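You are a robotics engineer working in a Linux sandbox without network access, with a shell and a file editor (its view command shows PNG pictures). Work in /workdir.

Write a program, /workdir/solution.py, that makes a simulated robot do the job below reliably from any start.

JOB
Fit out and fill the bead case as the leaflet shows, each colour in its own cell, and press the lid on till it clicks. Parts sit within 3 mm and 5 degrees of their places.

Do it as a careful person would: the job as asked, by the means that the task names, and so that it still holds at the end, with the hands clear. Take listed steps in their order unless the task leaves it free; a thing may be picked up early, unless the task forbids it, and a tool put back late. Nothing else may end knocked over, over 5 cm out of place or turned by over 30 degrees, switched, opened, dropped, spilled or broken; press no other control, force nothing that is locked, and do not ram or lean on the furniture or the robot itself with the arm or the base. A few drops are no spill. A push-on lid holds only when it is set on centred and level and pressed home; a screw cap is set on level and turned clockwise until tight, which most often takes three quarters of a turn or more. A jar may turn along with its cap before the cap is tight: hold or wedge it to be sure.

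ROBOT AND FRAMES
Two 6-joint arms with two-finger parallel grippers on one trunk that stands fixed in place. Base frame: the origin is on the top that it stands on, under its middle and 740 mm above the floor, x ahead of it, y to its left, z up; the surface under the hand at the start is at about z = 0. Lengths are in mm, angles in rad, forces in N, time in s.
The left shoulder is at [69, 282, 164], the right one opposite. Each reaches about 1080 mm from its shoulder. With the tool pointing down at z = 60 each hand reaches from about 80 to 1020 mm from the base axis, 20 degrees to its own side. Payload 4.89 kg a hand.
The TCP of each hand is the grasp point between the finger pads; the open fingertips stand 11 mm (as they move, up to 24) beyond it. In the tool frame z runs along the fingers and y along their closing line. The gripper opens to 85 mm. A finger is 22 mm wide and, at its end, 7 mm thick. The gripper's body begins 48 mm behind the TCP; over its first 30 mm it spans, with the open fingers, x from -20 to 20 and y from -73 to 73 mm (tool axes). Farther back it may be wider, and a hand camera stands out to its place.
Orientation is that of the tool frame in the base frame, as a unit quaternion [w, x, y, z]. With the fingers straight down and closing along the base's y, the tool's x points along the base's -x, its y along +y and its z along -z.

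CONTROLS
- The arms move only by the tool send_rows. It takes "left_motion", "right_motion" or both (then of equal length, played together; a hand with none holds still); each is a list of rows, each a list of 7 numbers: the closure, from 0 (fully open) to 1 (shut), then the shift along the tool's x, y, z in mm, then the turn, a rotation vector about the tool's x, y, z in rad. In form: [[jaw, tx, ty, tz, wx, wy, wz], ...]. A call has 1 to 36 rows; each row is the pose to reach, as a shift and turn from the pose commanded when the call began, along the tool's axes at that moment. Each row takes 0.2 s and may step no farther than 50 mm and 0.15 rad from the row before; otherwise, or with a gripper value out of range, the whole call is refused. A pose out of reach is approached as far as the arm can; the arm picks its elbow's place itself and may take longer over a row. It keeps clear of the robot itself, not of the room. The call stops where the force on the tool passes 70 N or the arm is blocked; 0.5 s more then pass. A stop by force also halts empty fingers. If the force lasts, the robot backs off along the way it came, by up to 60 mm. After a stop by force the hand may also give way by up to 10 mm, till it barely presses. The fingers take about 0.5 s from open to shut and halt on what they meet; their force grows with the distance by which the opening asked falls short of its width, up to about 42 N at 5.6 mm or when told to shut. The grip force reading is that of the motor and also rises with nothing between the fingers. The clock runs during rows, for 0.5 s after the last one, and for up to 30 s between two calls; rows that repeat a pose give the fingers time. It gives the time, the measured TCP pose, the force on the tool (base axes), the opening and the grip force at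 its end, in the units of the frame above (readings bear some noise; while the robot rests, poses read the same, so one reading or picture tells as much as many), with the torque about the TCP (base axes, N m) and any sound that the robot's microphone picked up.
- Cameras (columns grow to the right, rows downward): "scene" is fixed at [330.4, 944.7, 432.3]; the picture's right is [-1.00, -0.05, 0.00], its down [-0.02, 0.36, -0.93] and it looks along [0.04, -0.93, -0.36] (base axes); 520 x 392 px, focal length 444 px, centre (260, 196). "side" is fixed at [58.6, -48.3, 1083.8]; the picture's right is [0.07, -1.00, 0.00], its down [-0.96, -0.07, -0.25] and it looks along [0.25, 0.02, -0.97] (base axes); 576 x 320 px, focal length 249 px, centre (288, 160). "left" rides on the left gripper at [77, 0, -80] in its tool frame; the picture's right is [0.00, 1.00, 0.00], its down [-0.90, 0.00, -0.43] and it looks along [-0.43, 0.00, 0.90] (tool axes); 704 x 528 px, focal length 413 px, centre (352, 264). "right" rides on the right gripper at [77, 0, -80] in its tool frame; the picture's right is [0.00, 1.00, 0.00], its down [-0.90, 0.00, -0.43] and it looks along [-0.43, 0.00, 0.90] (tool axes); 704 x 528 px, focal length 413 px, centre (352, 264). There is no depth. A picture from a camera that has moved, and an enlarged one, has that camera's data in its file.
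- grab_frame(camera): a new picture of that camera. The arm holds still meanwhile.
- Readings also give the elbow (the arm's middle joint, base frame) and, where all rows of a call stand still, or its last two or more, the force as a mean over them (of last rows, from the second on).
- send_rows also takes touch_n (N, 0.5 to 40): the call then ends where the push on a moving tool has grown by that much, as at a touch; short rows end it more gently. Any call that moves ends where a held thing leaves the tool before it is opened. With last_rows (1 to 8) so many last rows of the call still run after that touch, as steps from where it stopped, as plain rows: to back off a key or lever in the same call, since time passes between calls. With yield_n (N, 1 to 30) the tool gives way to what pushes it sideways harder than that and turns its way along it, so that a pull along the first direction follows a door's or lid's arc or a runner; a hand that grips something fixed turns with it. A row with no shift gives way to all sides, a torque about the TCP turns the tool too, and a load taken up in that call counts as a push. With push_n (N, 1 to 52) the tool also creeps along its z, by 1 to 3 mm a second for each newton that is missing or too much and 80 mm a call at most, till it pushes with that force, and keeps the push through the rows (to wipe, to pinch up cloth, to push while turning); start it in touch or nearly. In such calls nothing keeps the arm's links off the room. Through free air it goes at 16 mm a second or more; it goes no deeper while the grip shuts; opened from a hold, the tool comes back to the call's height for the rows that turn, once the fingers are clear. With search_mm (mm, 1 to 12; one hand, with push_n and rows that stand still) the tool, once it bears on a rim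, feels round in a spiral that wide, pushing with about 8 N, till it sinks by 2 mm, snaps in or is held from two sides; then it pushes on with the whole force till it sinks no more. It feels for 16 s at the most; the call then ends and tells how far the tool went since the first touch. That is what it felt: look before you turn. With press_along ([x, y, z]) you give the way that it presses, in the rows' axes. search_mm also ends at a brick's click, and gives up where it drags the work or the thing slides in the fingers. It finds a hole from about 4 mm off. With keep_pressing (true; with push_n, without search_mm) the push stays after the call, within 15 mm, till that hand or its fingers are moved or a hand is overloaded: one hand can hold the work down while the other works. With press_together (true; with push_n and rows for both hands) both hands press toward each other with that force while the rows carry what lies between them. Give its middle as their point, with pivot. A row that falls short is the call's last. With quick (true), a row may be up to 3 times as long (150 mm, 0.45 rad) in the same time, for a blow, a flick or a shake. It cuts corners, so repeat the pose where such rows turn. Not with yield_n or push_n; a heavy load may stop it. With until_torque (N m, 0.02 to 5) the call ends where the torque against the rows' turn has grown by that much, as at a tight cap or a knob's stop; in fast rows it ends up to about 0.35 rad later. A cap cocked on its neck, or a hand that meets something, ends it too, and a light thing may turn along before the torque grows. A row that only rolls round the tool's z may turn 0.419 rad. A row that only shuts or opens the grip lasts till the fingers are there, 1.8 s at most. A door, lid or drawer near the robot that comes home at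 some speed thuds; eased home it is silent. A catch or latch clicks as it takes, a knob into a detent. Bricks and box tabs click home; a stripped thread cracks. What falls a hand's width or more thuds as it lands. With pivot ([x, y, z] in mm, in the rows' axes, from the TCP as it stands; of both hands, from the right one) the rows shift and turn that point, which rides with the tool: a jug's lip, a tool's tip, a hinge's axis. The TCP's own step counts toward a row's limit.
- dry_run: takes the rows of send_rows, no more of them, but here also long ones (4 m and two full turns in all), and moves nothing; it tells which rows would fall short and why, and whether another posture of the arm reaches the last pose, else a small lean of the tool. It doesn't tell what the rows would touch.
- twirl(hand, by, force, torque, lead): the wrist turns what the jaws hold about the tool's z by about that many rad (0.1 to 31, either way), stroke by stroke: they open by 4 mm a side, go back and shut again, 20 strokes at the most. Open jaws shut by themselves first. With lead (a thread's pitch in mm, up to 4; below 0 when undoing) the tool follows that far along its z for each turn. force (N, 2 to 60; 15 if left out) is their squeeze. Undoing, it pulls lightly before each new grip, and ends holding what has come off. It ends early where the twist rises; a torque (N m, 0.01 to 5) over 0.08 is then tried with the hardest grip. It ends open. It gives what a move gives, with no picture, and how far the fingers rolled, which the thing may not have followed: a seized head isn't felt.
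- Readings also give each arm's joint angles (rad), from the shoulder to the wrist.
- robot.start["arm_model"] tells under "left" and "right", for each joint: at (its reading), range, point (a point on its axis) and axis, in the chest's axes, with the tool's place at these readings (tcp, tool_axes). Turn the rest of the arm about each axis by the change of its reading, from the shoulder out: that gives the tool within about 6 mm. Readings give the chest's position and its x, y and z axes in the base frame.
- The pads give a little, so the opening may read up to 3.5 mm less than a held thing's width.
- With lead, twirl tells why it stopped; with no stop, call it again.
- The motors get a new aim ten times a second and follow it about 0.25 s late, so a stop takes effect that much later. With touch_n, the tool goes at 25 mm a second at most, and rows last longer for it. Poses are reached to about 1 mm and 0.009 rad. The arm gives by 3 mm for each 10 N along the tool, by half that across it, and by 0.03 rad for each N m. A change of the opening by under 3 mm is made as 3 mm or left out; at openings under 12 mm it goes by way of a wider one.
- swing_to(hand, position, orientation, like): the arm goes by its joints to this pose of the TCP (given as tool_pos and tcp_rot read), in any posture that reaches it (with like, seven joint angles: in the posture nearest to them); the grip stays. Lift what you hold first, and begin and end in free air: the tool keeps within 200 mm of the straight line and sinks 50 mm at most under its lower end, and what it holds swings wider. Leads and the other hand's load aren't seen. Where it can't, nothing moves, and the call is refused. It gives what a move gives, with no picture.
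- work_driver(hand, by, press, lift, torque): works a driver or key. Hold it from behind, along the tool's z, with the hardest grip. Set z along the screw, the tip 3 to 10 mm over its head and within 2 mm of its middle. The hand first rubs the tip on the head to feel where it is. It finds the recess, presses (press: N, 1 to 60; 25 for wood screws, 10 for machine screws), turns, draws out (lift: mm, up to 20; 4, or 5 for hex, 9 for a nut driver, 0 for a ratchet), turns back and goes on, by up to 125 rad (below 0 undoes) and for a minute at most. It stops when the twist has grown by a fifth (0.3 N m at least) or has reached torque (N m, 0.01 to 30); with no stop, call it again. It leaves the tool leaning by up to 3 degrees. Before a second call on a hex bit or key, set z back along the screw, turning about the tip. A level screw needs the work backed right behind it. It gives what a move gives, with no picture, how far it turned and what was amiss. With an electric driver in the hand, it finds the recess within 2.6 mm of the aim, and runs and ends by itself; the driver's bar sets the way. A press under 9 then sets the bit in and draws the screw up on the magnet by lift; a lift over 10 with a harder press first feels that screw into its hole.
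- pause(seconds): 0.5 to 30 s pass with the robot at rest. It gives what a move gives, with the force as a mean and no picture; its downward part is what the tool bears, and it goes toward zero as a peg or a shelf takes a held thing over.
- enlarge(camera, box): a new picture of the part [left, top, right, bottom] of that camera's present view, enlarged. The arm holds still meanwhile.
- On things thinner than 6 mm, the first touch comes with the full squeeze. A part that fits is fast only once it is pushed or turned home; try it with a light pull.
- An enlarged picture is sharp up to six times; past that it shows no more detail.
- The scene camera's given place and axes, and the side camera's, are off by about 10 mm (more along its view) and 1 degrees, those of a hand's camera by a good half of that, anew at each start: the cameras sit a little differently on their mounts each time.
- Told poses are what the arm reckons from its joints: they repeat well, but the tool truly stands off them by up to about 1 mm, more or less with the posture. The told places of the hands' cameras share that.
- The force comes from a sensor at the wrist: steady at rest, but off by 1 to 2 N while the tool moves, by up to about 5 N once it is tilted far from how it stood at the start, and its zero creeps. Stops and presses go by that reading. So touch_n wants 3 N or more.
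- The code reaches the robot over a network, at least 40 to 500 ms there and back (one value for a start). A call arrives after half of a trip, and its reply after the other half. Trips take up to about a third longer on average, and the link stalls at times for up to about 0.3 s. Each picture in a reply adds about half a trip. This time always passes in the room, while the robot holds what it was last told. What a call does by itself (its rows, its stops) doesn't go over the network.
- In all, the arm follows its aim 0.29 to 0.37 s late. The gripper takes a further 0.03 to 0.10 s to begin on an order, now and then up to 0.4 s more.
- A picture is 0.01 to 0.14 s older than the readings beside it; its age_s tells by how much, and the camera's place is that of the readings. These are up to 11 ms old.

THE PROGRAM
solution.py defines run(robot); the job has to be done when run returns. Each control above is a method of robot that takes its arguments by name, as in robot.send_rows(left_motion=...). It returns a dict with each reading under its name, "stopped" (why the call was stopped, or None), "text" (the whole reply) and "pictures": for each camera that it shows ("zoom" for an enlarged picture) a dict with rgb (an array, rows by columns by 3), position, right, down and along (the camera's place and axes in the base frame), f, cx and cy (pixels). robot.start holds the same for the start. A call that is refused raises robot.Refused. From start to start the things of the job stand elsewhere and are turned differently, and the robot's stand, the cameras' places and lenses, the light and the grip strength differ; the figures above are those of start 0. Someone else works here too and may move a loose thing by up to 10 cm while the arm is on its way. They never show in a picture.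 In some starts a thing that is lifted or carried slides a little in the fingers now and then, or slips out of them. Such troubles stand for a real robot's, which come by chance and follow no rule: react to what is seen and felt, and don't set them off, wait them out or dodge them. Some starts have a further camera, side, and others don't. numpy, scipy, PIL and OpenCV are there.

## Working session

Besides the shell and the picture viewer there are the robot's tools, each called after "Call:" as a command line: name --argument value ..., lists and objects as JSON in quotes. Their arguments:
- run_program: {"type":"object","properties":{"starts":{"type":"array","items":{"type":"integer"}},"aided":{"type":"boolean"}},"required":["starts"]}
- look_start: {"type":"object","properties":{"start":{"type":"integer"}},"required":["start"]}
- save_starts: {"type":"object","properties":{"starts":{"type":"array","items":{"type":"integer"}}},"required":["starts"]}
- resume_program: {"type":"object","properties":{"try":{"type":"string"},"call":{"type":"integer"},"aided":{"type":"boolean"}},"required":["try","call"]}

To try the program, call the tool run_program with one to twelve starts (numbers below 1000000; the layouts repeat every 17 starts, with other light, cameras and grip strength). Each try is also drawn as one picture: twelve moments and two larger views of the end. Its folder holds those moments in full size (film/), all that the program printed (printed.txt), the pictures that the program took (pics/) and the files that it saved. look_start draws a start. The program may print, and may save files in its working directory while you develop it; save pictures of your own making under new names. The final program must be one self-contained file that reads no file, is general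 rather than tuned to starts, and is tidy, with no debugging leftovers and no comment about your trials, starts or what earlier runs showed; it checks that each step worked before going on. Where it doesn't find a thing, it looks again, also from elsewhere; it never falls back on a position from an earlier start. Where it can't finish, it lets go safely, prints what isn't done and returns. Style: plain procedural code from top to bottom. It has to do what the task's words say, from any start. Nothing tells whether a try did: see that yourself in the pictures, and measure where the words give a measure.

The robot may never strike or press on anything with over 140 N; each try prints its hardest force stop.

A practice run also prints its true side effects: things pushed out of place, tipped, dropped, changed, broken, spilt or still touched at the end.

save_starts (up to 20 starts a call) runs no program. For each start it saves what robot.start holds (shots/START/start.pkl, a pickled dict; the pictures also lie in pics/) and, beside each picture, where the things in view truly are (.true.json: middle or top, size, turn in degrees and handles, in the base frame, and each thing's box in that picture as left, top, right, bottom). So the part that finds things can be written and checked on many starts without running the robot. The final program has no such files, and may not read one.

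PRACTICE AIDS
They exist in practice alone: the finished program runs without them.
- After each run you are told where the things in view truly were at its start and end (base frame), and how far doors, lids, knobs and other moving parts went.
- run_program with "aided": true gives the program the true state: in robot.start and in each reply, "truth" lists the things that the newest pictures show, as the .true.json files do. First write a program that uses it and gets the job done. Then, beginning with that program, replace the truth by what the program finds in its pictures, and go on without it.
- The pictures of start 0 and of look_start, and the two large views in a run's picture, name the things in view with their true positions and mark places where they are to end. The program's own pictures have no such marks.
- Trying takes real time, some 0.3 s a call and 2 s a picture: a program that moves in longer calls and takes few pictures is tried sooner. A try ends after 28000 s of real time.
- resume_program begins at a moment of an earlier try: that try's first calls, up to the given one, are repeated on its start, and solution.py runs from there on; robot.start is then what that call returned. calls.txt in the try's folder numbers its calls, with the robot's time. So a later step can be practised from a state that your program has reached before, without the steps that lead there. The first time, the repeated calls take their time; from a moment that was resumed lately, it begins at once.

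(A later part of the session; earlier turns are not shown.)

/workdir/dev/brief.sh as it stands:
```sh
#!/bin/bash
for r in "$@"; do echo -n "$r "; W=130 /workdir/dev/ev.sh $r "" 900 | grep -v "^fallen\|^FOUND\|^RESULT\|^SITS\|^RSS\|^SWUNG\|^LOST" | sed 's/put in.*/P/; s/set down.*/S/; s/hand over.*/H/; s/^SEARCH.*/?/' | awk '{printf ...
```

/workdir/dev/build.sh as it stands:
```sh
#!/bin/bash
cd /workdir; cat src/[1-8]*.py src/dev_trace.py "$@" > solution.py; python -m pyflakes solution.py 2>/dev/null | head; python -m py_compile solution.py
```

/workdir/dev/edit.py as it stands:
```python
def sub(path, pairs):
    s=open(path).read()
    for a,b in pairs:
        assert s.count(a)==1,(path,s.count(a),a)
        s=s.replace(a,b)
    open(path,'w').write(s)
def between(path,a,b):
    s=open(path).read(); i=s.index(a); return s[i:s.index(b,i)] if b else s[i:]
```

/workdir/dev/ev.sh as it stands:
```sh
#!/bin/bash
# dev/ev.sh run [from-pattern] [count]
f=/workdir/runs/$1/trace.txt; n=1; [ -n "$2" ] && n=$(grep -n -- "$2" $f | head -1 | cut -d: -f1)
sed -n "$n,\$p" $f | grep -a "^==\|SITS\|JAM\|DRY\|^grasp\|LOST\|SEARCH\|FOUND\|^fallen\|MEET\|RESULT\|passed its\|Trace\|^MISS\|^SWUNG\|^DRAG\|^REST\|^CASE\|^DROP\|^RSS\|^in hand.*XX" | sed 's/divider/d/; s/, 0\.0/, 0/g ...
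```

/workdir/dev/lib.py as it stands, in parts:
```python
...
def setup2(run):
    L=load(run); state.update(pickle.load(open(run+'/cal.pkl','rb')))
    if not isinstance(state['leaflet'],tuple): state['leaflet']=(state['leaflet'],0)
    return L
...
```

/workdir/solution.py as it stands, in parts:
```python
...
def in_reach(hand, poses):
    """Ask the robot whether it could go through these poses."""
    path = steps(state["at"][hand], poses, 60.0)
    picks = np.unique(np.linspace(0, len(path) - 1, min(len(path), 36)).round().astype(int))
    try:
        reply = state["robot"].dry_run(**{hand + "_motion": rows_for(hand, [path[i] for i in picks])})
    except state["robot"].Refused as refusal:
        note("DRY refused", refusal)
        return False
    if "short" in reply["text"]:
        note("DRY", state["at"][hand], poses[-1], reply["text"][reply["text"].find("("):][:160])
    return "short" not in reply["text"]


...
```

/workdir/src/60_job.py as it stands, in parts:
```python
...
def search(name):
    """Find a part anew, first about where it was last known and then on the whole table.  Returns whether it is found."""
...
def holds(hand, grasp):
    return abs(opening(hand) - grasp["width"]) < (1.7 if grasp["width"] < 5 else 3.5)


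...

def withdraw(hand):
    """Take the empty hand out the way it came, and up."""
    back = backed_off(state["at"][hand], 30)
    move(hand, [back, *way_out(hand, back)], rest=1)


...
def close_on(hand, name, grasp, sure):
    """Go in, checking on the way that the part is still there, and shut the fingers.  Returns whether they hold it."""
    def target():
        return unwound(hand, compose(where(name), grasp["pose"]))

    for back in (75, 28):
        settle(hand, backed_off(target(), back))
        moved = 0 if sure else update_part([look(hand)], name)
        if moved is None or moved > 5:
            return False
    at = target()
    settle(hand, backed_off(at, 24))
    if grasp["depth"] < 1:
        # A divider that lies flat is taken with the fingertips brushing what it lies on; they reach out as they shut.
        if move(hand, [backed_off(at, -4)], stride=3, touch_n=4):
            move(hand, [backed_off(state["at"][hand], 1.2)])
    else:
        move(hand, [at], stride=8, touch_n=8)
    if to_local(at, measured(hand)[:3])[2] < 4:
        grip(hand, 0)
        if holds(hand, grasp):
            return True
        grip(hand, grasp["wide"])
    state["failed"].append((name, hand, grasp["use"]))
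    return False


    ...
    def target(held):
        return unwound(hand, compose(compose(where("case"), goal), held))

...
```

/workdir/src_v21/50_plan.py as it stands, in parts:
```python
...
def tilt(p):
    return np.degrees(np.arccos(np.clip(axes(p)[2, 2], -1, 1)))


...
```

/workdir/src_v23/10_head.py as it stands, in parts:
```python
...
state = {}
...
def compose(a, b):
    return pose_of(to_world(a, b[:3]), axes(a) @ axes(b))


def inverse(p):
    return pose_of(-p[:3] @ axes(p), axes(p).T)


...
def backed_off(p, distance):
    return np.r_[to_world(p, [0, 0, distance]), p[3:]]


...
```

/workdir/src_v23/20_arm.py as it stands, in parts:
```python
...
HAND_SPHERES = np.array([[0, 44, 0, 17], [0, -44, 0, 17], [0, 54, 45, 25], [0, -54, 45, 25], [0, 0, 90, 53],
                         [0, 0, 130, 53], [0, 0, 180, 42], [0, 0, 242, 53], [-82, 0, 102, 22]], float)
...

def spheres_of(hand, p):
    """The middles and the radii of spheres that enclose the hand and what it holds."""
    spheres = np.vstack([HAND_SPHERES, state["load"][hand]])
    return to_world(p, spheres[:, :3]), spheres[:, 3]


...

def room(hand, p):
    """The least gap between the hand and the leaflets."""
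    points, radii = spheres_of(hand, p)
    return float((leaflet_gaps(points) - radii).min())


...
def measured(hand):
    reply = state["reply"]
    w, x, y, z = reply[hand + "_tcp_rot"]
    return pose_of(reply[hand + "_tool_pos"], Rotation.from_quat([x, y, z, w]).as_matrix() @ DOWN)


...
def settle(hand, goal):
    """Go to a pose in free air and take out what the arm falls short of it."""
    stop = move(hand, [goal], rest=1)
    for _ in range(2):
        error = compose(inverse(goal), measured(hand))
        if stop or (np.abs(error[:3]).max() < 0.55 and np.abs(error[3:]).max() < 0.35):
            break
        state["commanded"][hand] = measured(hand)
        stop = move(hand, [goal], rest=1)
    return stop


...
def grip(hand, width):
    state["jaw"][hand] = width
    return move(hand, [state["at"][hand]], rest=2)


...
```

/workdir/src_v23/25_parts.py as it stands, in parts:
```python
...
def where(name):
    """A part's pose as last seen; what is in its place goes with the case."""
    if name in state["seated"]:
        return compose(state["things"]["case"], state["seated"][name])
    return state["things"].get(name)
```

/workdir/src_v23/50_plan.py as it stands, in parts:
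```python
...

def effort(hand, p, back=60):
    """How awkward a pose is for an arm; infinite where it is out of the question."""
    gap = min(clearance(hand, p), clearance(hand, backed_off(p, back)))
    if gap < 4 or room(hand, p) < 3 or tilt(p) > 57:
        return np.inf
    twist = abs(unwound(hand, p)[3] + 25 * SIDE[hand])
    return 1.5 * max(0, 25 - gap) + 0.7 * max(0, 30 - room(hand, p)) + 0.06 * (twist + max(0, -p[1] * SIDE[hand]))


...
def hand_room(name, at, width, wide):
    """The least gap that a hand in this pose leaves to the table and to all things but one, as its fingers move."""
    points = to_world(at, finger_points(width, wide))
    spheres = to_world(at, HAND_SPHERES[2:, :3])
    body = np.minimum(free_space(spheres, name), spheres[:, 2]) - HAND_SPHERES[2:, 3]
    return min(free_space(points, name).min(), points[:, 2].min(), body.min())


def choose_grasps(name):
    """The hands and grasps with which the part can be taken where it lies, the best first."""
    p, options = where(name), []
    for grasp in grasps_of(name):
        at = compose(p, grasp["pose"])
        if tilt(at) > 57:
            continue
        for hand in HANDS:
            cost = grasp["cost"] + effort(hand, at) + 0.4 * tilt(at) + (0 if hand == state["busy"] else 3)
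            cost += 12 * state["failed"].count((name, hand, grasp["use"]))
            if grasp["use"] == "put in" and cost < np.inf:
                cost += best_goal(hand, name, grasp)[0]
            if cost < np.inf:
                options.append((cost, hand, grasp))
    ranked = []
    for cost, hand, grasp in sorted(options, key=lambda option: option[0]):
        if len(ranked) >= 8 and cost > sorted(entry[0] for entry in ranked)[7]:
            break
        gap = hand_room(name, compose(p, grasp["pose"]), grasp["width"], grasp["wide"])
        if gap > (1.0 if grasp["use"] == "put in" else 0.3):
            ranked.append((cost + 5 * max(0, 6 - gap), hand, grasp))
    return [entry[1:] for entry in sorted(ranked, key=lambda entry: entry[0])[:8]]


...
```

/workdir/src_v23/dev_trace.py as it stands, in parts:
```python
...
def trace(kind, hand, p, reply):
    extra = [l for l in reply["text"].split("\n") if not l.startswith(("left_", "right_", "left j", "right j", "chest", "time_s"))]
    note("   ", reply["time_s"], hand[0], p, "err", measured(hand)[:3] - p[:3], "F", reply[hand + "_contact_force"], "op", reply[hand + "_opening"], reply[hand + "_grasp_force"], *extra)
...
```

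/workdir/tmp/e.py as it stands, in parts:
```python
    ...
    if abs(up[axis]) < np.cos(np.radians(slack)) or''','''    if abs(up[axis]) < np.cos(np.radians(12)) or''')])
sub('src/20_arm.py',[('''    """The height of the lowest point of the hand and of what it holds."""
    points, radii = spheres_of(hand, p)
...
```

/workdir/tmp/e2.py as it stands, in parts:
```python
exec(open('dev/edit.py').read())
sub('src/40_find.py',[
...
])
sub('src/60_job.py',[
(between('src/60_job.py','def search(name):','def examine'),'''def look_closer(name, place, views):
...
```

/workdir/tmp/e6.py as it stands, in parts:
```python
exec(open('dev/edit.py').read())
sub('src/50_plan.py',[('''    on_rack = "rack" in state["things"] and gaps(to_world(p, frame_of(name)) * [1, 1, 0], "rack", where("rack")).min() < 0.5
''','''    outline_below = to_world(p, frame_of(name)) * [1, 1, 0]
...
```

```bash
cd /workdir; python - <<'E'
import glob,re,numpy as np
from collections import defaultdict
big=[];G=defaultdict(list)
for f in sorted(glob.glob('runs/02[2-7]*/trace.txt')):
    L=open(f,errors='ignore').read().split('\n'); ctx=''
    for i,l in enumerate(L):
        if l.startswith(('grasp','REST','DRAG','MEET','==','lid touch','SEARCH','in hand')): ctx=l[:50]
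        m=re.search(r'F \[(.*?)\] op (\S+) (\S+)(.*)',l)
        if m:
            F=np.linalg.norm(eval(m[1]))
            if F>14 and 'lid' not in ctx: big.append((f[5:16],i+1,round(F),ctx))
            if i+1<len(L) and i+2<len(L) and L[i+2].startswith('in hand'): G[round(float(m[2])/5)*5].append(float(m[3]))
for k in G: print(k,len(G[k]),np.percentile(G[k],[0,1,50,100]))
last=None
for b in big:
    if (b[0],b[3])!=last: print(b)
    last=(b[0],b[3])
E
```

```text
5 121 [15.7 16.  26.7 40.2]
35 175 [19.4   19.548 31.7   45.2  ]
20 21 [20.9  21.26 31.7  44.9 ]
15 22 [20.4   20.862 31.35  44.7  ]
('027_start70', 114, 23, 'grasp orange pot left set down 52 [411.1, -17.4, 4')
```

```bash
cd /workdir; grep -a "held thing left" runs/02[2-7]*/trace.txt | sed 's/.*trace.txt://; s/.* op /op /' | cut -c1-40 | awk '{print $2,$3,$7}' | sort -n | tr '\n' ';'; echo; grep -a -h "stopped" runs/02[2-7]*/trace.txt | sed 's/.*stopped in row [0-9]* ([a-z]* hand): //' | cut -c1-60 | sort | uniq -c
```

```text
0.0 14.5 4;0.0 17.0 [0.11,;0.0 18.1 5;0.0 19.4 6;0.0 19.8 7;0.0 21.9 6;0.0 22.4 4;0.0 24.3 5;0.0 30.2 9;0.0 35.3 5;0.0 9.7 15;35.2 7.5 1;
    516 the force on the tool changed by as much as was asked; the c
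     12 the held thing left the tool; the commanded pose is now the 
```

```bash
cd /workdir; cat > tmp/e3.py <<'E'
exec(open('dev/edit.py').read())
sub('src/20_arm.py',[('''        error = compose(inverse(goal), measured(hand))
        if stop or''','''        error = compose(inverse(goal), measured(hand))
        if np.linalg.norm(state["reply"][hand + "_contact_force"]) > 14:
            return "something is in the way"
        if stop or''')])
sub('src/50_plan.py',[('''        gap = hand_room(name, compose(p, grasp["pose"]), grasp["width"], grasp["wide"])
''','''        at = compose(p, grasp["pose"])
        way_in = [hand_room(name, backed_off(at, back), grasp["wide"], grasp["wide"]) for back in range(9, 75, 9) if tilt(at) > 5]
        gap = min([hand_room(name, at, grasp["width"], grasp["wide"]), *way_in])
''')])
sub('src/60_job.py',[('''        settle(hand, backed_off(target(), back))
        moved =''','''        if settle(hand, backed_off(target(), back)):
            return fail()
        moved ='''),
('''    for back in (75, 28):
''','''    def fail():
        state["failed"].append((name, hand, grasp["use"]))
        return False

    for back in (75, 28):
'''),
('''        grip(hand, 0)
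        if holds(hand, grasp):
            return True
        grip(hand, grasp["wide"])
    state["failed"].append((name, hand, grasp["use"]))
    return False
''','''        if not grip(hand, 0) and holds(hand, grasp):
            return True
        grip(hand, grasp["wide"])
    return fail()
''')])
E
python tmp/e3.py; sed -n '/^def close_on/,/^def take/p' src/60_job.py
```

```text
def close_on(hand, name, grasp, sure):
    """Go in, checking on the way that the part is still there, and shut the fingers.  Returns whether they hold it."""
    def target():
        return unwound(hand, compose(where(name), grasp["pose"]))

    def fail():
        state["failed"].append((name, hand, grasp["use"]))
        return False

    for back in (75, 28):
        if settle(hand, backed_off(target(), back)):
            return fail()
        moved = 0 if sure else update_part([look(hand)], name)
        if moved is None or moved > 5:
            return False
    at = target()
    settle(hand, backed_off(at, 24))
    if grasp["depth"] < 1:
        # A divider that lies flat is taken with the fingertips brushing what it lies on; they reach out as they shut.
        if move(hand, [backed_off(at, -4)], stride=3, touch_n=4):
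            move(hand, [backed_off(state["at"][hand], 1.2)])
    else:
        move(hand, [at], stride=8, touch_n=8)
    if to_local(at, measured(hand)[:3])[2] < 4:
        if not grip(hand, 0) and holds(hand, grasp):
            return True
        grip(hand, grasp["wide"])
    return fail()


def take(name):
```

```bash
cd /workdir; cat > tmp/e4.py <<'E'
exec(open('dev/edit.py').read())
sub('src/60_job.py',[('''    def fail():
        state["failed"].append((name, hand, grasp["use"]))
        return False

''',''),('''            return fail()
        moved''','''            return False
        moved'''),('''    return fail()
''','''    return False
'''),('''        else:
            withdraw(hand)
            found = search(name)
''','''        else:
            state["failed"].append((name, hand, grasp["use"]))
            withdraw(hand)
            found = search(name)
''')])
E
python tmp/e4.py
cat > dev/final.py <<'E'
import glob,re,ast
src=''.join(open(f).read() for f in sorted(glob.glob('/workdir/src/[1-8]*.py')))
tree=ast.parse(src); lines=src.split('\n'); drop=set()
def dev(n): return isinstance(n,ast.Expr) and isinstance(n.value,ast.Call) and getattr(n.value.func,'id','') in('note','trace','keep')
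for n in ast.walk(tree):
    if dev(n) or (isinstance(n,ast.If) and all(dev(b) for b in n.body) and not n.orelse): drop|=set(range(n.lineno-1,n.end_lineno))
out='\n'.join(l for i,l in enumerate(lines) if i not in drop).replace(' as refusal:',':')
assert not re.search(r'\b(note|trace|keep|off_truth|off_place)\(',out)
open('/workdir/solution.py','w').write(out); compile(out,'s','exec')
names=[n.name for n in ast.parse(out).body if isinstance(n,ast.FunctionDef)]+[t.id for n in ast.parse(out).body if isinstance(n,ast.Assign) for x in n.targets for t in ast.walk(x) if isinstance(t,ast.Name)]
print('unused',[n for n in names if len(re.findall(r'\b'+n+r'\b',out))<2], len(out.split('\n')),'lines; longest',max(map(len,out.split('\n'))))
E
python dev/final.py; python -m pyflakes solution.py; cat dev/endcheck.py; ls runs/027_start70; ls runs | head -5
```

```text
unused [] 1892 lines; longest 132
exec(open('dev/lib.py').read())
def score(case,parts):
    """parts: list of (name,x,y) in true order"""
    best=None
    for dy in np.arange(-.5,.51,.1):
        c=pose(case[0],case[1],26,case[2]+dy); c[:3]=to_world(c,[0,.5,0]); out={}
        for kind,x,y in parts:
            l=to_local(c,[x,y,0])[:2]; n=min((n for n in PLACES if kind_of(n)==kind),key=lambda n:np.linalg.norm(PLACES[n][:2]-l)); out[n]=l-PLACES[n][:2]
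        cost=sum(np.sum(v[0]**2) for n,v in out.items() if 'short' in n)+sum((out[n][1]-np.mean([out[m][1] for m in out if 'short' in m]))**2 for n in out if 'short' in n)*.2+dy*dy
        if best is None or cost<best[0]: best=(cost,out)
    return best[1]
if __name__=='__main__':
  for r in sys.argv[1:]:
    L=load(r); t=L[-1]['truth']; t=t['things'] if isinstance(t,dict) else t
    c=[x for x in t if x['name']=='bead case'][0]
    parts=[({'bead pot':'pot','case lid':'lid'}.get(x['name'],x['name']),*x['centre'][:2]) for x in t if x['name'] in('bead pot','case lid','long divider','short divider','clip box')]
    out=score([*c['centre'][:2],c['yaw']],parts)
    print(r[5:],len(out),' '.join('%s:%.1f'%(n[:3],np.linalg.norm(v)) for n,v in out.items()))
cal.pkl
calls.txt
film
film.png
log.pkl
pics
printed.txt
solution.py
trace.txt
010_start5
011_start1
011_start5
012_start0
012_start10
python3.13: No module named pyflakes
```

```bash
cd /workdir; dev/build.sh; cp -r src src_v24
```

```text
(no output)
```

Call:
run_program --starts '[74,75,76,77,78,79]' --aided true

```text
start 74: the program ran to its end; ended at 1030 s after 673 calls; force stops 0; side effects: none; picture: runs/028_start74/film.png
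truly, at the start (base frame, mm): bead case middle [346.0, 95.0, 26.0], turned -89.0 degrees; long divider middle [440.0, 296.0, 19.0], turned -106.0 degrees; long divider middle [409.0, 305.0, 19.0], turned -106.0 degrees; short divider middle [313.0, 332.0, 19.0], turned -106.0 degrees; short divider middle [345.0, 323.0, 19.0], turned -106.0 degrees; short divider middle [377.0, 314.0, 19.0], turned -106.0 degrees; bead pot middle [145.0, -143.0, 21.0], turned 123.0 degrees; bead pot middle [482.0, 98.0, 21.0], turned -153.0 degrees; bead pot middle [276.0, -108.0, 21.0], turned 179.0 degrees; bead pot middle [156.0, -250.0, 21.0], turned -87.0 degrees; bead pot middle [190.0, 314.0, 21.0], turned 156.0 degrees; bead pot middle [471.0, 170.0, 21.0], turned 36.0 degrees; bead pot middle [390.0, -74.0, 21.0], turned 27.0 degrees; bead pot middle [252.0, 435.0, 21.0], turned -114.0 degrees; clip box middle [159.0, 65.0, 20.0], turned -44.0 degrees; case lid middle [395.0, -252.0, 19.0], turned -85.0 degrees
truly, at the end (base frame, mm): bead case middle [347.0, 93.0, 26.0], turned -89.0 degrees; long divider middle [364.0, 94.0, 19.0], turned -89.0 degrees; long divider middle [313.0, 93.0, 19.0], turned -89.0 degrees; short divider middle [362.0, 48.0, 19.0], turned 1.0 degrees; short divider middle [360.0, 93.0, 19.0], turned 1.0 degrees; short divider middle [359.0, 138.0, 19.0], turned 1.0 degrees; bead pot middle [389.0, 162.0, 25.0], turned 96.0 degrees; bead pot middle [389.0, 117.0, 25.0], turned 148.0 degrees; bead pot middle [389.0, 72.0, 25.0], turned 122.0 degrees; bead pot middle [392.0, 25.0, 25.0], turned -26.0 degrees; bead pot middle [337.0, 160.0, 25.0], turned 79.0 degrees; bead pot middle [338.0, 115.0, 25.0], turned -28.0 degrees; bead pot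 middle [339.0, 70.0, 25.0], turned -30.0 degrees; bead pot middle [340.0, 26.0, 25.0], turned 157.0 degrees; clip box middle [292.0, 91.0, 24.0], turned -89.0 degrees; case lid middle [347.0, 93.0, 63.0], turned -89.0 degrees
The case is filled and its lid is on.

start 75: the program ran to its end; ended at 961 s after 645 calls; force stops 0; side effects: none; picture: runs/028_start75/film.png
truly, at the start (base frame, mm): bead case middle [305.0, 49.0, 26.0], turned 81.0 degrees; long divider middle [451.0, 271.0, 19.0], turned -85.0 degrees; long divider middle [419.0, 269.0, 19.0], turned -85.0 degrees; short divider middle [320.0, 260.0, 19.0], turned -85.0 degrees; short divider middle [353.0, 263.0, 19.0], turned -85.0 degrees; short divider middle [386.0, 266.0, 19.0], turned -85.0 degrees; bead pot middle [102.0, 30.0, 21.0], turned 85.0 degrees; bead pot middle [169.0, 80.0, 21.0], turned -164.0 degrees; bead pot middle [437.0, 99.0, 21.0], turned -120.0 degrees; bead pot middle [128.0, -166.0, 21.0], turned -134.0 degrees; bead pot middle [223.0, 305.0, 21.0], turned -1.0 degrees; bead pot middle [397.0, -99.0, 21.0], turned 168.0 degrees; bead pot middle [20.0, 176.0, 21.0], turned 1.0 degrees; bead pot middle [166.0, 243.0, 21.0], turned -33.0 degrees; clip box middle [253.0, -93.0, 20.0], turned -2.0 degrees; case lid middle [369.0, -244.0, 19.0], turned 95.0 degrees
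truly, at the end (base frame, mm): bead case middle [304.0, 48.0, 26.0], turned 81.0 degrees; long divider middle [286.0, 51.0, 19.0], turned -99.0 degrees; long divider middle [337.0, 43.0, 19.0], turned -99.0 degrees; short divider middle [297.0, 94.0, 19.0], turned 171.0 degrees; short divider middle [290.0, 50.0, 19.0], turned 171.0 degrees; short divider middle [283.0, 5.0, 19.0], turned 171.0 degrees; bead pot middle [252.0, -13.0, 25.0], turned 2.0 degrees; bead pot middle [258.0, 32.0, 25.0], turned -116.0 degrees; bead pot middle [265.0, 77.0, 25.0], turned 170.0 degrees; bead pot middle [272.0, 121.0, 25.0], turned -87.0 degrees; bead pot middle [301.0, -21.0, 25.0], turned -67.0 degrees; bead pot middle [308.0, 24.0, 25.0], turned -138.0 degrees; bead pot middle [314.0, 69.0, 25.0], turned -68.0 degrees; bead pot middle [322.0, 113.0, 25.0], turned -116.0 degrees; clip box middle [357.0, 41.0, 24.0], turned 81.0 degrees; case lid middle [303.0, 48.0, 63.0], turned 81.0 degrees
The case is filled and its lid is on.

start 76: the program ran to its end; ended at 823 s after 583 calls; force stops 0; side effects: none; picture: runs/028_start76/film.png
truly, at the start (base frame, mm): bead case middle [340.0, 25.0, 26.0], turned 83.0 degrees; long divider middle [483.0, 314.0, 19.0], turned -96.0 degrees; long divider middle [451.0, 317.0, 19.0], turned -96.0 degrees; short divider middle [352.0, 327.0, 19.0], turned -96.0 degrees; short divider middle [385.0, 324.0, 19.0], turned -96.0 degrees; short divider middle [418.0, 321.0, 19.0], turned -96.0 degrees; bead pot middle [113.0, -145.0, 21.0], turned -50.0 degrees; bead pot middle [141.0, 97.0, 21.0], turned -90.0 degrees; bead pot middle [102.0, 9.0, 21.0], turned -41.0 degrees; bead pot middle [116.0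, -66.0, 21.0], turned -10.0 degrees; bead pot middle [285.0, 316.0, 21.0], turned -171.0 degrees; bead pot middle [470.0, 71.0, 21.0], turned -153.0 degrees; bead pot middle [407.0, 184.0, 21.0], turned 153.0 degrees; bead pot middle [351.0, 451.0, 21.0], turned -73.0 degrees; clip box middle [175.0, 302.0, 20.0], turned -97.0 degrees; case lid middle [379.0, -239.0, 19.0], turned -102.0 degrees
truly, at the end (base frame, mm): bead case middle [341.0, 25.0, 26.0], turned 82.0 degrees; long divider middle [324.0, 28.0, 19.0], turned -98.0 degrees; long divider middle [375.0, 21.0, 19.0], turned -98.0 degrees; short divider middle [334.0, 72.0, 19.0], turned 172.0 degrees; short divider middle [328.0, 27.0, 19.0], turned 173.0 degrees; short divider middle [322.0, -17.0, 19.0], turned 172.0 degrees; bead pot middle [290.0, -36.0, 25.0], turned 3.0 degrees; bead pot middle [296.0, 8.0, 25.0], turned -154.0 degrees; bead pot middle [302.0, 53.0, 25.0], turned -110.0 degrees; bead pot middle [308.0, 98.0, 25.0], turned -89.0 degrees; bead pot middle [341.0, -43.0, 25.0], turned 124.0 degrees; bead pot middle [347.0, 1.0, 25.0], turned 141.0 degrees; bead pot middle [352.0, 46.0, 25.0], turned 86.0 degrees; bead pot middle [358.0, 91.0, 25.0], turned -140.0 degrees; clip box middle [395.0, 18.0, 24.0], turned -97.0 degrees; case lid middle [341.0, 26.0, 63.0], turned -98.0 degrees
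The case is filled and its lid is on.

start 77: the program ran to its end; ended at 994 s after 679 calls; force stops 0; side effects: none; picture: runs/028_start77/film.png
truly, at the start (base frame, mm): bead case middle [343.0, -38.0, 26.0], turned -86.0 degrees; long divider middle [481.0, 142.0, 19.0], turned -91.0 degrees; long divider middle [448.0, 143.0, 19.0], turned -91.0 degrees; short divider middle [349.0, 144.0, 19.0], turned -91.0 degrees; short divider middle [382.0, 144.0, 19.0], turned -91.0 degrees; short divider middle [415.0, 143.0, 19.0], turned -91.0 degrees; bead pot middle [160.0, -265.0, 21.0], turned -158.0 degrees; bead pot middle [435.0, -186.0, 21.0], turned -132.0 degrees; bead pot middle [468.0, -81.0, 21.0], turned -161.0 degrees; bead pot middle [315.0, -192.0, 21.0], turned -170.0 degrees; bead pot middle [185.0, 222.0, 21.0], turned 66.0 degrees; bead pot middle [137.0, 15.0, 21.0], turned 8.0 degrees; bead pot middle [310.0, 243.0, 21.0], turned -48.0 degrees; bead pot middle [114.0, 278.0, 21.0], turned -91.0 degrees; clip box middle [235.0, -73.0, 20.0], turned 92.0 degrees; case lid middle [361.0, -344.0, 19.0], turned 79.0 degrees
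truly, at the end (base frame, mm): bead case middle [345.0, -41.0, 26.0], turned -86.0 degrees; long divider middle [363.0, -40.0, 19.0], turned -86.0 degrees; long divider middle [312.0, -43.0, 19.0], turned -86.0 degrees; short divider middle [362.0, -85.0, 19.0], turned 3.0 degrees; short divider middle [358.0, -40.0, 19.0], turned 3.0 degrees; short divider middle [356.0, 4.0, 19.0], turned 3.0 degrees; bead pot middle [386.0, 29.0, 25.0], turned -76.0 degrees; bead pot middle [388.0, -16.0, 25.0], turned -73.0 degrees; bead pot middle [391.0, -62.0, 25.0], turned -97.0 degrees; bead pot middle [393.0, -108.0, 25.0], turned -102.0 degrees; bead pot middle [333.0, 26.0, 25.0], turned 23.0 degrees; bead pot middle [336.0, -20.0, 25.0], turned -50.0 degrees; bead pot middle [338.0, -64.0, 25.0], turned -104.0 degrees; bead pot middle [341.0, -109.0, 25.0], turned -163.0 degrees; clip box middle [291.0, -45.0, 24.0], turned 94.0 degrees; case lid middle [345.0, -41.0, 63.0], turned 94.0 degrees
The case is filled and its lid is on.

start 78: the program ran to its end; ended at 1119 s after 687 calls; force stops 0; side effects: none; picture: runs/028_start78/film.png
truly, at the start (base frame, mm): bead case middle [330.0, 27.0, 26.0], turned -178.0 degrees; long divider middle [479.0, 225.0, 19.0], turned -90.0 degrees; long divider middle [446.0, 225.0, 19.0], turned -90.0 degrees; short divider middle [347.0, 225.0, 19.0], turned -90.0 degrees; short divider middle [380.0, 225.0, 19.0], turned -90.0 degrees; short divider middle [413.0, 225.0, 19.0], turned -90.0 degrees; bead pot middle [341.0, -219.0, 21.0], turned -173.0 degrees; bead pot middle [344.0, -124.0, 21.0], turned -49.0 degrees; bead pot middle [171.0, 107.0, 21.0], turned -7.0 degrees; bead pot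 middle [279.0, -120.0, 21.0], turned -175.0 degrees; bead pot middle [284.0, 330.0, 21.0], turned -108.0 degrees; bead pot middle [214.0, -161.0, 21.0], turned 179.0 degrees; bead pot middle [412.0, 136.0, 21.0], turned 92.0 degrees; bead pot middle [172.0, 228.0, 21.0], turned 140.0 degrees; clip box middle [104.0, -101.0, 20.0], turned 100.0 degrees; case lid middle [487.0, -291.0, 19.0], turned 67.0 degrees
truly, at the end (base frame, mm): bead case middle [328.0, 26.0, 26.0], turned -178.0 degrees; long divider middle [329.0, 9.0, 19.0], turned -178.0 degrees; long divider middle [327.0, 60.0, 19.0], turned 2.0 degrees; short divider middle [284.0, 10.0, 19.0], turned -88.0 degrees; short divider middle [329.0, 12.0, 19.0], turned -88.0 degrees; short divider middle [374.0, 14.0, 19.0], turned -88.0 degrees; bead pot middle [398.0, -14.0, 25.0], turned 160.0 degrees; bead pot middle [352.0, -15.0, 25.0], turned -76.0 degrees; bead pot middle [307.0, -18.0, 25.0], turned 26.0 degrees; bead pot middle [262.0, -19.0, 25.0], turned 157.0 degrees; bead pot middle [395.0, 37.0, 25.0], turned -77.0 degrees; bead pot middle [350.0, 36.0, 25.0], turned 153.0 degrees; bead pot middle [305.0, 33.0, 25.0], turned 154.0 degrees; bead pot middle [260.0, 32.0, 25.0], turned 172.0 degrees; clip box middle [325.0, 81.0, 24.0], turned -178.0 degrees; case lid middle [328.0, 26.0, 63.0], turned 2.0 degrees
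The case is filled and its lid is on.

start 79: the program ran to its end; ended at 773 s after 589 calls; force stops 0; side effects: none; picture: runs/028_start79/film.png
truly, at the start (base frame, mm): bead case middle [313.0, -1.0, 26.0], turned -86.0 degrees; long divider middle [456.0, 204.0, 19.0], turned -87.0 degrees; long divider middle [423.0, 202.0, 19.0], turned -87.0 degrees; short divider middle [324.0, 198.0, 19.0], turned -87.0 degrees; short divider middle [357.0, 200.0, 19.0], turned -87.0 degrees; short divider middle [390.0, 201.0, 19.0], turned -87.0 degrees; bead pot middle [182.0, 40.0, 21.0], turned 126.0 degrees; bead pot middle [448.0, -68.0, 21.0], turned 40.0 degrees; bead pot middle [173.0, 150.0, 21.0], turned 114.0 degrees; bead pot middle [232.0, -301.0, 21.0], turned 77.0 degrees; bead pot middle [136.0, -32.0, 21.0], turned -117.0 degrees; bead pot middle [404.0, -178.0, 21.0], turned -100.0 degrees; bead pot middle [470.0, 368.0, 21.0], turned -145.0 degrees; bead pot middle [299.0, 306.0, 21.0], turned -161.0 degrees; clip box middle [152.0, -158.0, 20.0], turned 162.0 degrees; case lid middle [468.0, -361.0, 19.0], turned 172.0 degrees
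truly, at the end (base frame, mm): bead case middle [313.0, -2.0, 26.0], turned -86.0 degrees; long divider middle [330.0, -1.0, 19.0], turned -86.0 degrees; long divider middle [279.0, -5.0, 19.0], turned -86.0 degrees; short divider middle [329.0, -46.0, 19.0], turned 4.0 degrees; short divider middle [326.0, -2.0, 19.0], turned 4.0 degrees; short divider middle [323.0, 43.0, 19.0], turned 3.0 degrees; bead pot middle [352.0, 68.0, 25.0], turned 60.0 degrees; bead pot middle [354.0, 24.0, 25.0], turned -17.0 degrees; bead pot middle [357.0, -21.0, 25.0], turned 60.0 degrees; bead pot middle [360.0, -67.0, 25.0], turned 141.0 degrees; bead pot middle [302.0, 65.0, 25.0], turned -46.0 degrees; bead pot middle [304.0, 19.0, 25.0], turned -30.0 degrees; bead pot middle [307.0, -25.0, 25.0], turned 158.0 degrees; bead pot middle [309.0, -70.0, 25.0], turned 143.0 degrees; clip box middle [259.0, -5.0, 24.0], turned -87.0 degrees; case lid middle [314.0, -2.0, 63.0], turned -86.0 degrees
The case is filled and its lid is on.
```

```bash
cd /workdir; dev/brief.sh $(ls runs | grep ^028) | grep .; python dev/endcheck.py runs/028_*
```

```text
028_start74 |long1: P |long2: P |short1: P |short2: P |short3: P |red: P |orange: P |yellow: P |green: S REST P |teal: S REST P |blue: P |purple: P |pink: P |clip: P |lid: P 
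028_start75 |long1: P |long2: P |short1: P |short2: P |short3: P |red: P |orange: P ? P |yellow: P |green: P |teal: S REST P |blue: P |purple: P |pink: S REST P |clip: P |lid: P 
028_start76 |long1: P |long2: P |short1: P |short2: P |short3: P |red: P |orange: P |yellow: P |green: P |teal: P |blue: P |purple: P |pink: P |clip: S REST P |lid: P 
028_start77 |long1: P |long2: P |short1: P |short2: P ? H MEET |short3: P |red: S REST P |orange: P |yellow: P |green: P |teal: P |blue: P |purple: P |pink: S REST P |clip: P |lid: P 
028_start78 |long1: S REST ? P |long2: P |short1: P |short2: P |short3: P |red: P |orange: P |yellow: P |green: P |teal: P |blue: P |purple: P |pink: S REST P |clip: P |lid: P 
028_start79 |long1: P |long2: P |short1: P |short2: P |short3: P |red: P |orange: P |yellow: P |green: S REST P |teal: P |blue: P |purple: P |pink: P |clip: P |lid: P 
028_start74 15 lon:0.8 lon:0.7 sho:0.7 sho:0.6 sho:0.8 red:0.6 ora:1.2 yel:1.8 gre:1.2 tea:1.0 blu:0.7 pur:0.5 pin:0.8 cli:1.4 lid:0.5
028_start75 15 lon:0.9 lon:0.2 sho:0.7 sho:0.6 sho:0.9 red:1.2 ora:0.4 yel:0.5 gre:0.7 tea:1.1 blu:0.7 pur:1.3 pin:0.7 cli:1.3 lid:0.5
028_start76 15 lon:0.6 lon:1.1 sho:0.5 sho:0.5 sho:1.1 red:1.5 ora:1.4 yel:0.8 gre:0.3 tea:1.7 blu:1.4 pur:0.2 pin:0.6 cli:0.8 lid:1.1
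028_start77 15 lon:0.7 lon:0.6 sho:0.4 sho:0.6 sho:0.9 red:2.3 ora:1.3 yel:1.9 gre:2.3 tea:0.5 blu:1.0 pur:0.5 pin:0.5 cli:0.4 lid:0.5
028_start78 15 lon:0.5 lon:0.6 sho:0.7 sho:0.6 sho:0.6 red:0.7 ora:1.4 yel:0.4 gre:1.1 tea:0.4 blu:1.1 pur:0.2 pin:0.8 cli:1.2 lid:0.5
028_start79 15 lon:0.4 lon:1.0 sho:0.5 sho:1.0 sho:1.0 red:0.4 ora:1.1 yel:0.9 gre:0.6 tea:1.4 blu:1.0 pur:0.5 pin:0.4 cli:0.5 lid:0.5
```

```bash
cd /workdir; W=150 dev/ev.sh 028_start78 "" 14; W=150 dev/ev.sh 028_start77 "== short divider 2" 12; grep -a "^found\|^leaflet" runs/028_start78/trace.txt | head -7
```

```text
== long d 1
grasp long d 1 left set down 20 [478.0, 308.0, 47.9, -90.1, -20.0, 0]
REST long d 1 [360.0, 320.0, 15.0, 30.0, 0, 0] [431.9, 361.5, 43.9, -150.0, -20.0, 0]
SEARCH long d 1 [360.0, 320.0, 14.6, 30.0, 0, 0]
fallen long d 1 0.9 [356.2, 319.2, 15.3, 30.0, 0, 0.5]
fallen long d 1 0.89 [356.3, 319.3, 15.2, 30.1, 0, -0.3]
FOUND long d 1 [356.3, 319.4, 15.0, 30.1, 0, 0] | true [1.8, -0.3, 0] yaw -0.1 tilt 0
grasp long d 1 left put in 24 [348.5, 314.9, 38.8, 30.1, 0, 0]
SITS long d 1 [-1.8, -0.1, 0.5, 0, 0.1, 0] 0.89 | true [-0.4, -0.4, 0] yaw -1.0 tilt 0
== long d 2
grasp long d 2 left put in 24 [444.3, 232.9, 42.8, -89.8, 0, 0]
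SITS long d 2 [-1.4, 0.1, -0.1, 0.1, 0.1, 0] 0.9 | true [-1.2, 0.6, 0] yaw 0.0 tilt 0
== short d 1
grasp short d 1 left put in 24 [411.5, 201.7, 42.8, -89.9, 0, 0]
== short d 2
grasp short d 2 left put in 24 [384.3, 121.3, 42.8, -90.9, 0, 0]
LOST short d 2 [384.4, 121.6, 117.8, -91.0, -0.2, -0.2]
SEARCH short d 2 [384.7, 144.5, 93.9, -91.0, -0.2, -0.2]
fallen short d 2 0.93 [392.5, 132.1, 14.2, 81.9, -0.1, 90.5]
fallen short d 2 0.91 [392.6, 132.1, 14.0, 81.9, 0.1, -89.5]
FOUND short d 2 [392.6, 132.0, 13.5, -98.1, 0, -90.0] | true [0.1, -0.6, 0.5] yaw 0.1 tilt 90
grasp short d 2 left hand over 44 [396.5, 159.8, 36.0, -98.1, 0, 0]
MEET [200.0, 100.0, 115.0, 155.0, 0, -45.0] [232.1, 102.6, 130.9, 155.0, 0, 45.0]
SWUNG [-0.4, 0.1, -0.3, -0.2, 0.9, 0] 0.82 | true [0.4, -0.5, 1.0] yaw -1.1 tilt 45
SITS short d 2 [1.3, 0.5, -0.9, -0.1, 0, 0] 0.81 | true [-0.6, 0.1, 0] yaw 0.0 tilt 0
== short d 3
leaflet (509, 63)
found rack [410.5, 225.3, 6.0, 90.2, -0.0, 0.0]
found long divider 1 [445.0, 224.1, 19.0, 90.0, -0.0, 0.0]
found long divider 2 [477.9, 224.9, 19.0, 89.9, -0.0, 0.0]
found short divider 1 [412.2, 224.9, 19.0, -90.2, -0.0, 0.0]
found short divider 2 [379.2, 224.7, 19.0, -89.8, -0.0, 0.0]
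found short divider 3 [346.2, 224.5, 19.0, -89.9, -0.0, 0.0]
```

View /workdir/runs/028_start78/film.png

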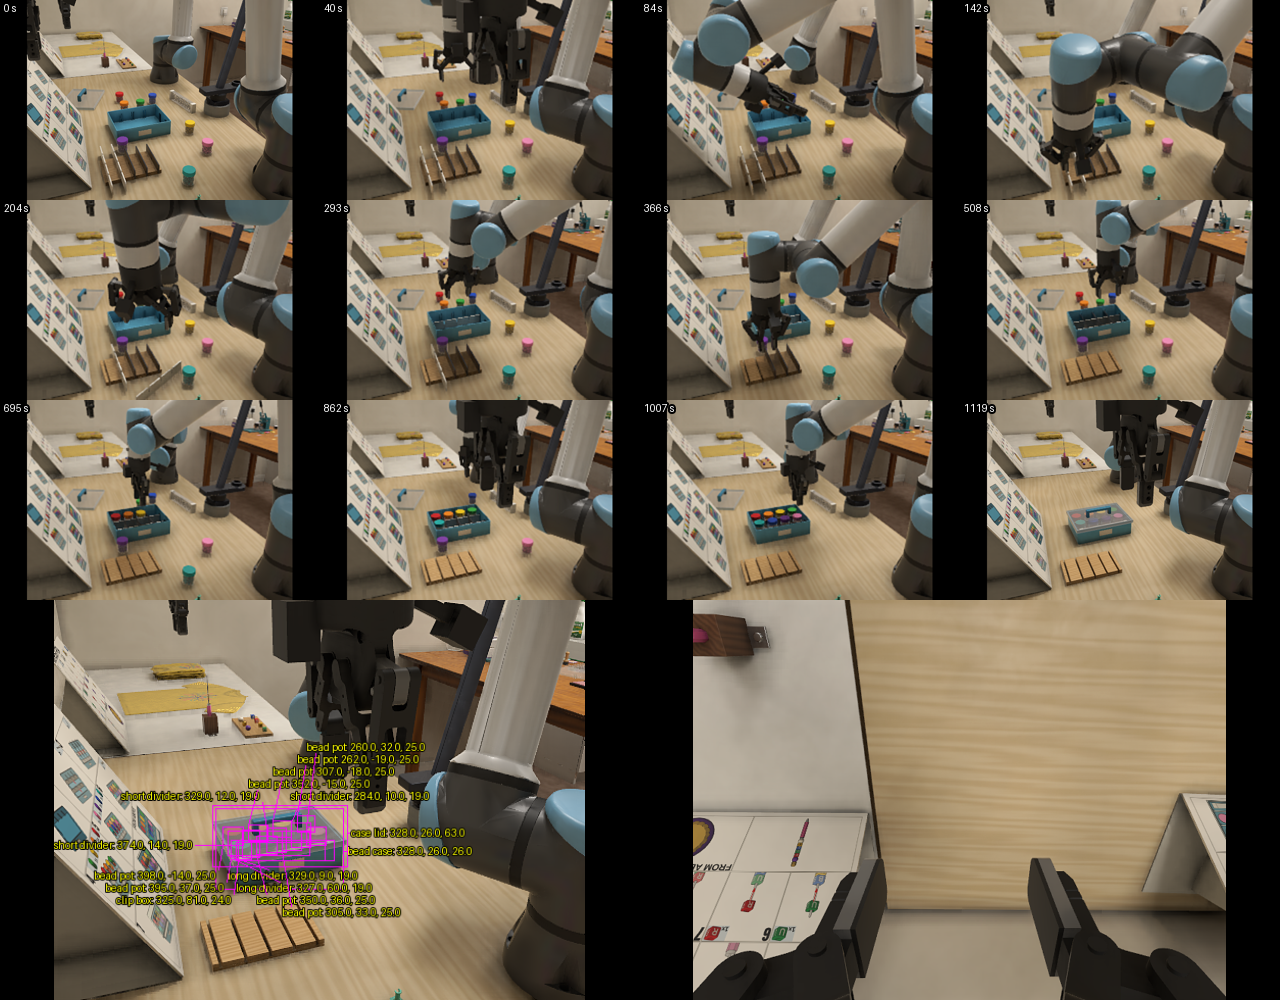

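```bash
cd /workdir; cat > tmp/e5.py <<'E'
exec(open('dev/edit.py').read())
sub('src/20_arm.py',[('''def spheres_of(hand, p):
    """The middles and the radii of spheres that enclose the hand and what it holds."""
    spheres = np.vstack([HAND_SPHERES, state["load"][hand]])
''','''def spheres_of(hand, p, width=85):
    """The middles and the radii of spheres that enclose the hand, open this wide, and what it holds."""
    spheres = np.vstack([HAND_SPHERES, state["load"][hand]])
    spheres[:2, 1] *= (width + 30) / 115
'''),
('''def room(hand, p):
    """The least gap between the hand and the leaflets."""
    points, radii = spheres_of(hand, p)
''','''def room(hand, p, width=85):
    """The least gap between the hand and the leaflets."""
    points, radii = spheres_of(hand, p, width)
''')])
sub('src/50_plan.py',[('def effort(hand, p, back=60):','def effort(hand, p, back=60, width=85):'),
('if gap < 4 or room(hand, p) < 3 or','if gap < 4 or room(hand, p, width) < 3 or'),
('grasp["cost"] + effort(hand, at) + 0.4','grasp["cost"] + effort(hand, at, width=grasp["wide"]) + 0.4')])
E
python tmp/e5.py; cat > tmp/t1.py <<'E'
exec(open('dev/lib.py').read())
L=setup2('runs/028_start78'); state['things']=[l for l in L if l['tag'].startswith('close_on')][0]['things']
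for n in ('long divider 1','long divider 2'):
  for h,g in choose_grasps(n)[:3]:
    at=compose(where(n),g['pose']); print(n,h,g['use'],g['wide'],at,room(h,at,g['wide']),hand_room(n,at,g['width'],g['wide']))
E
python tmp/t1.py; dev/build.sh
```

```text
long divider 1 left put in 24 [477.94 233.91  42.84 -90.08  -0.     0.  ] 9.350783448828864 5.962811833314276
long divider 1 left put in 24 [477.91 215.91  42.84  89.92  -0.     0.  ] 9.371880011042052 5.933998195672947
long divider 1 left put in 24 [477.91 215.91  42.84 -90.08  -0.     0.  ] 9.371880011042052 5.933998195672947
long divider 2 left put in 24 [444.96 233.11  42.84 -89.99  -0.     0.  ] 35.7304782280125 5.6643554673437935
long divider 2 left put in 24 [444.97 215.11  42.84  90.01  -0.     0.  ] 35.728523877821004 5.7367511230018975
long divider 2 left put in 24 [444.97 215.11  42.84 -89.99  -0.     0.  ] 35.728523877821004 5.7367511230018975
```

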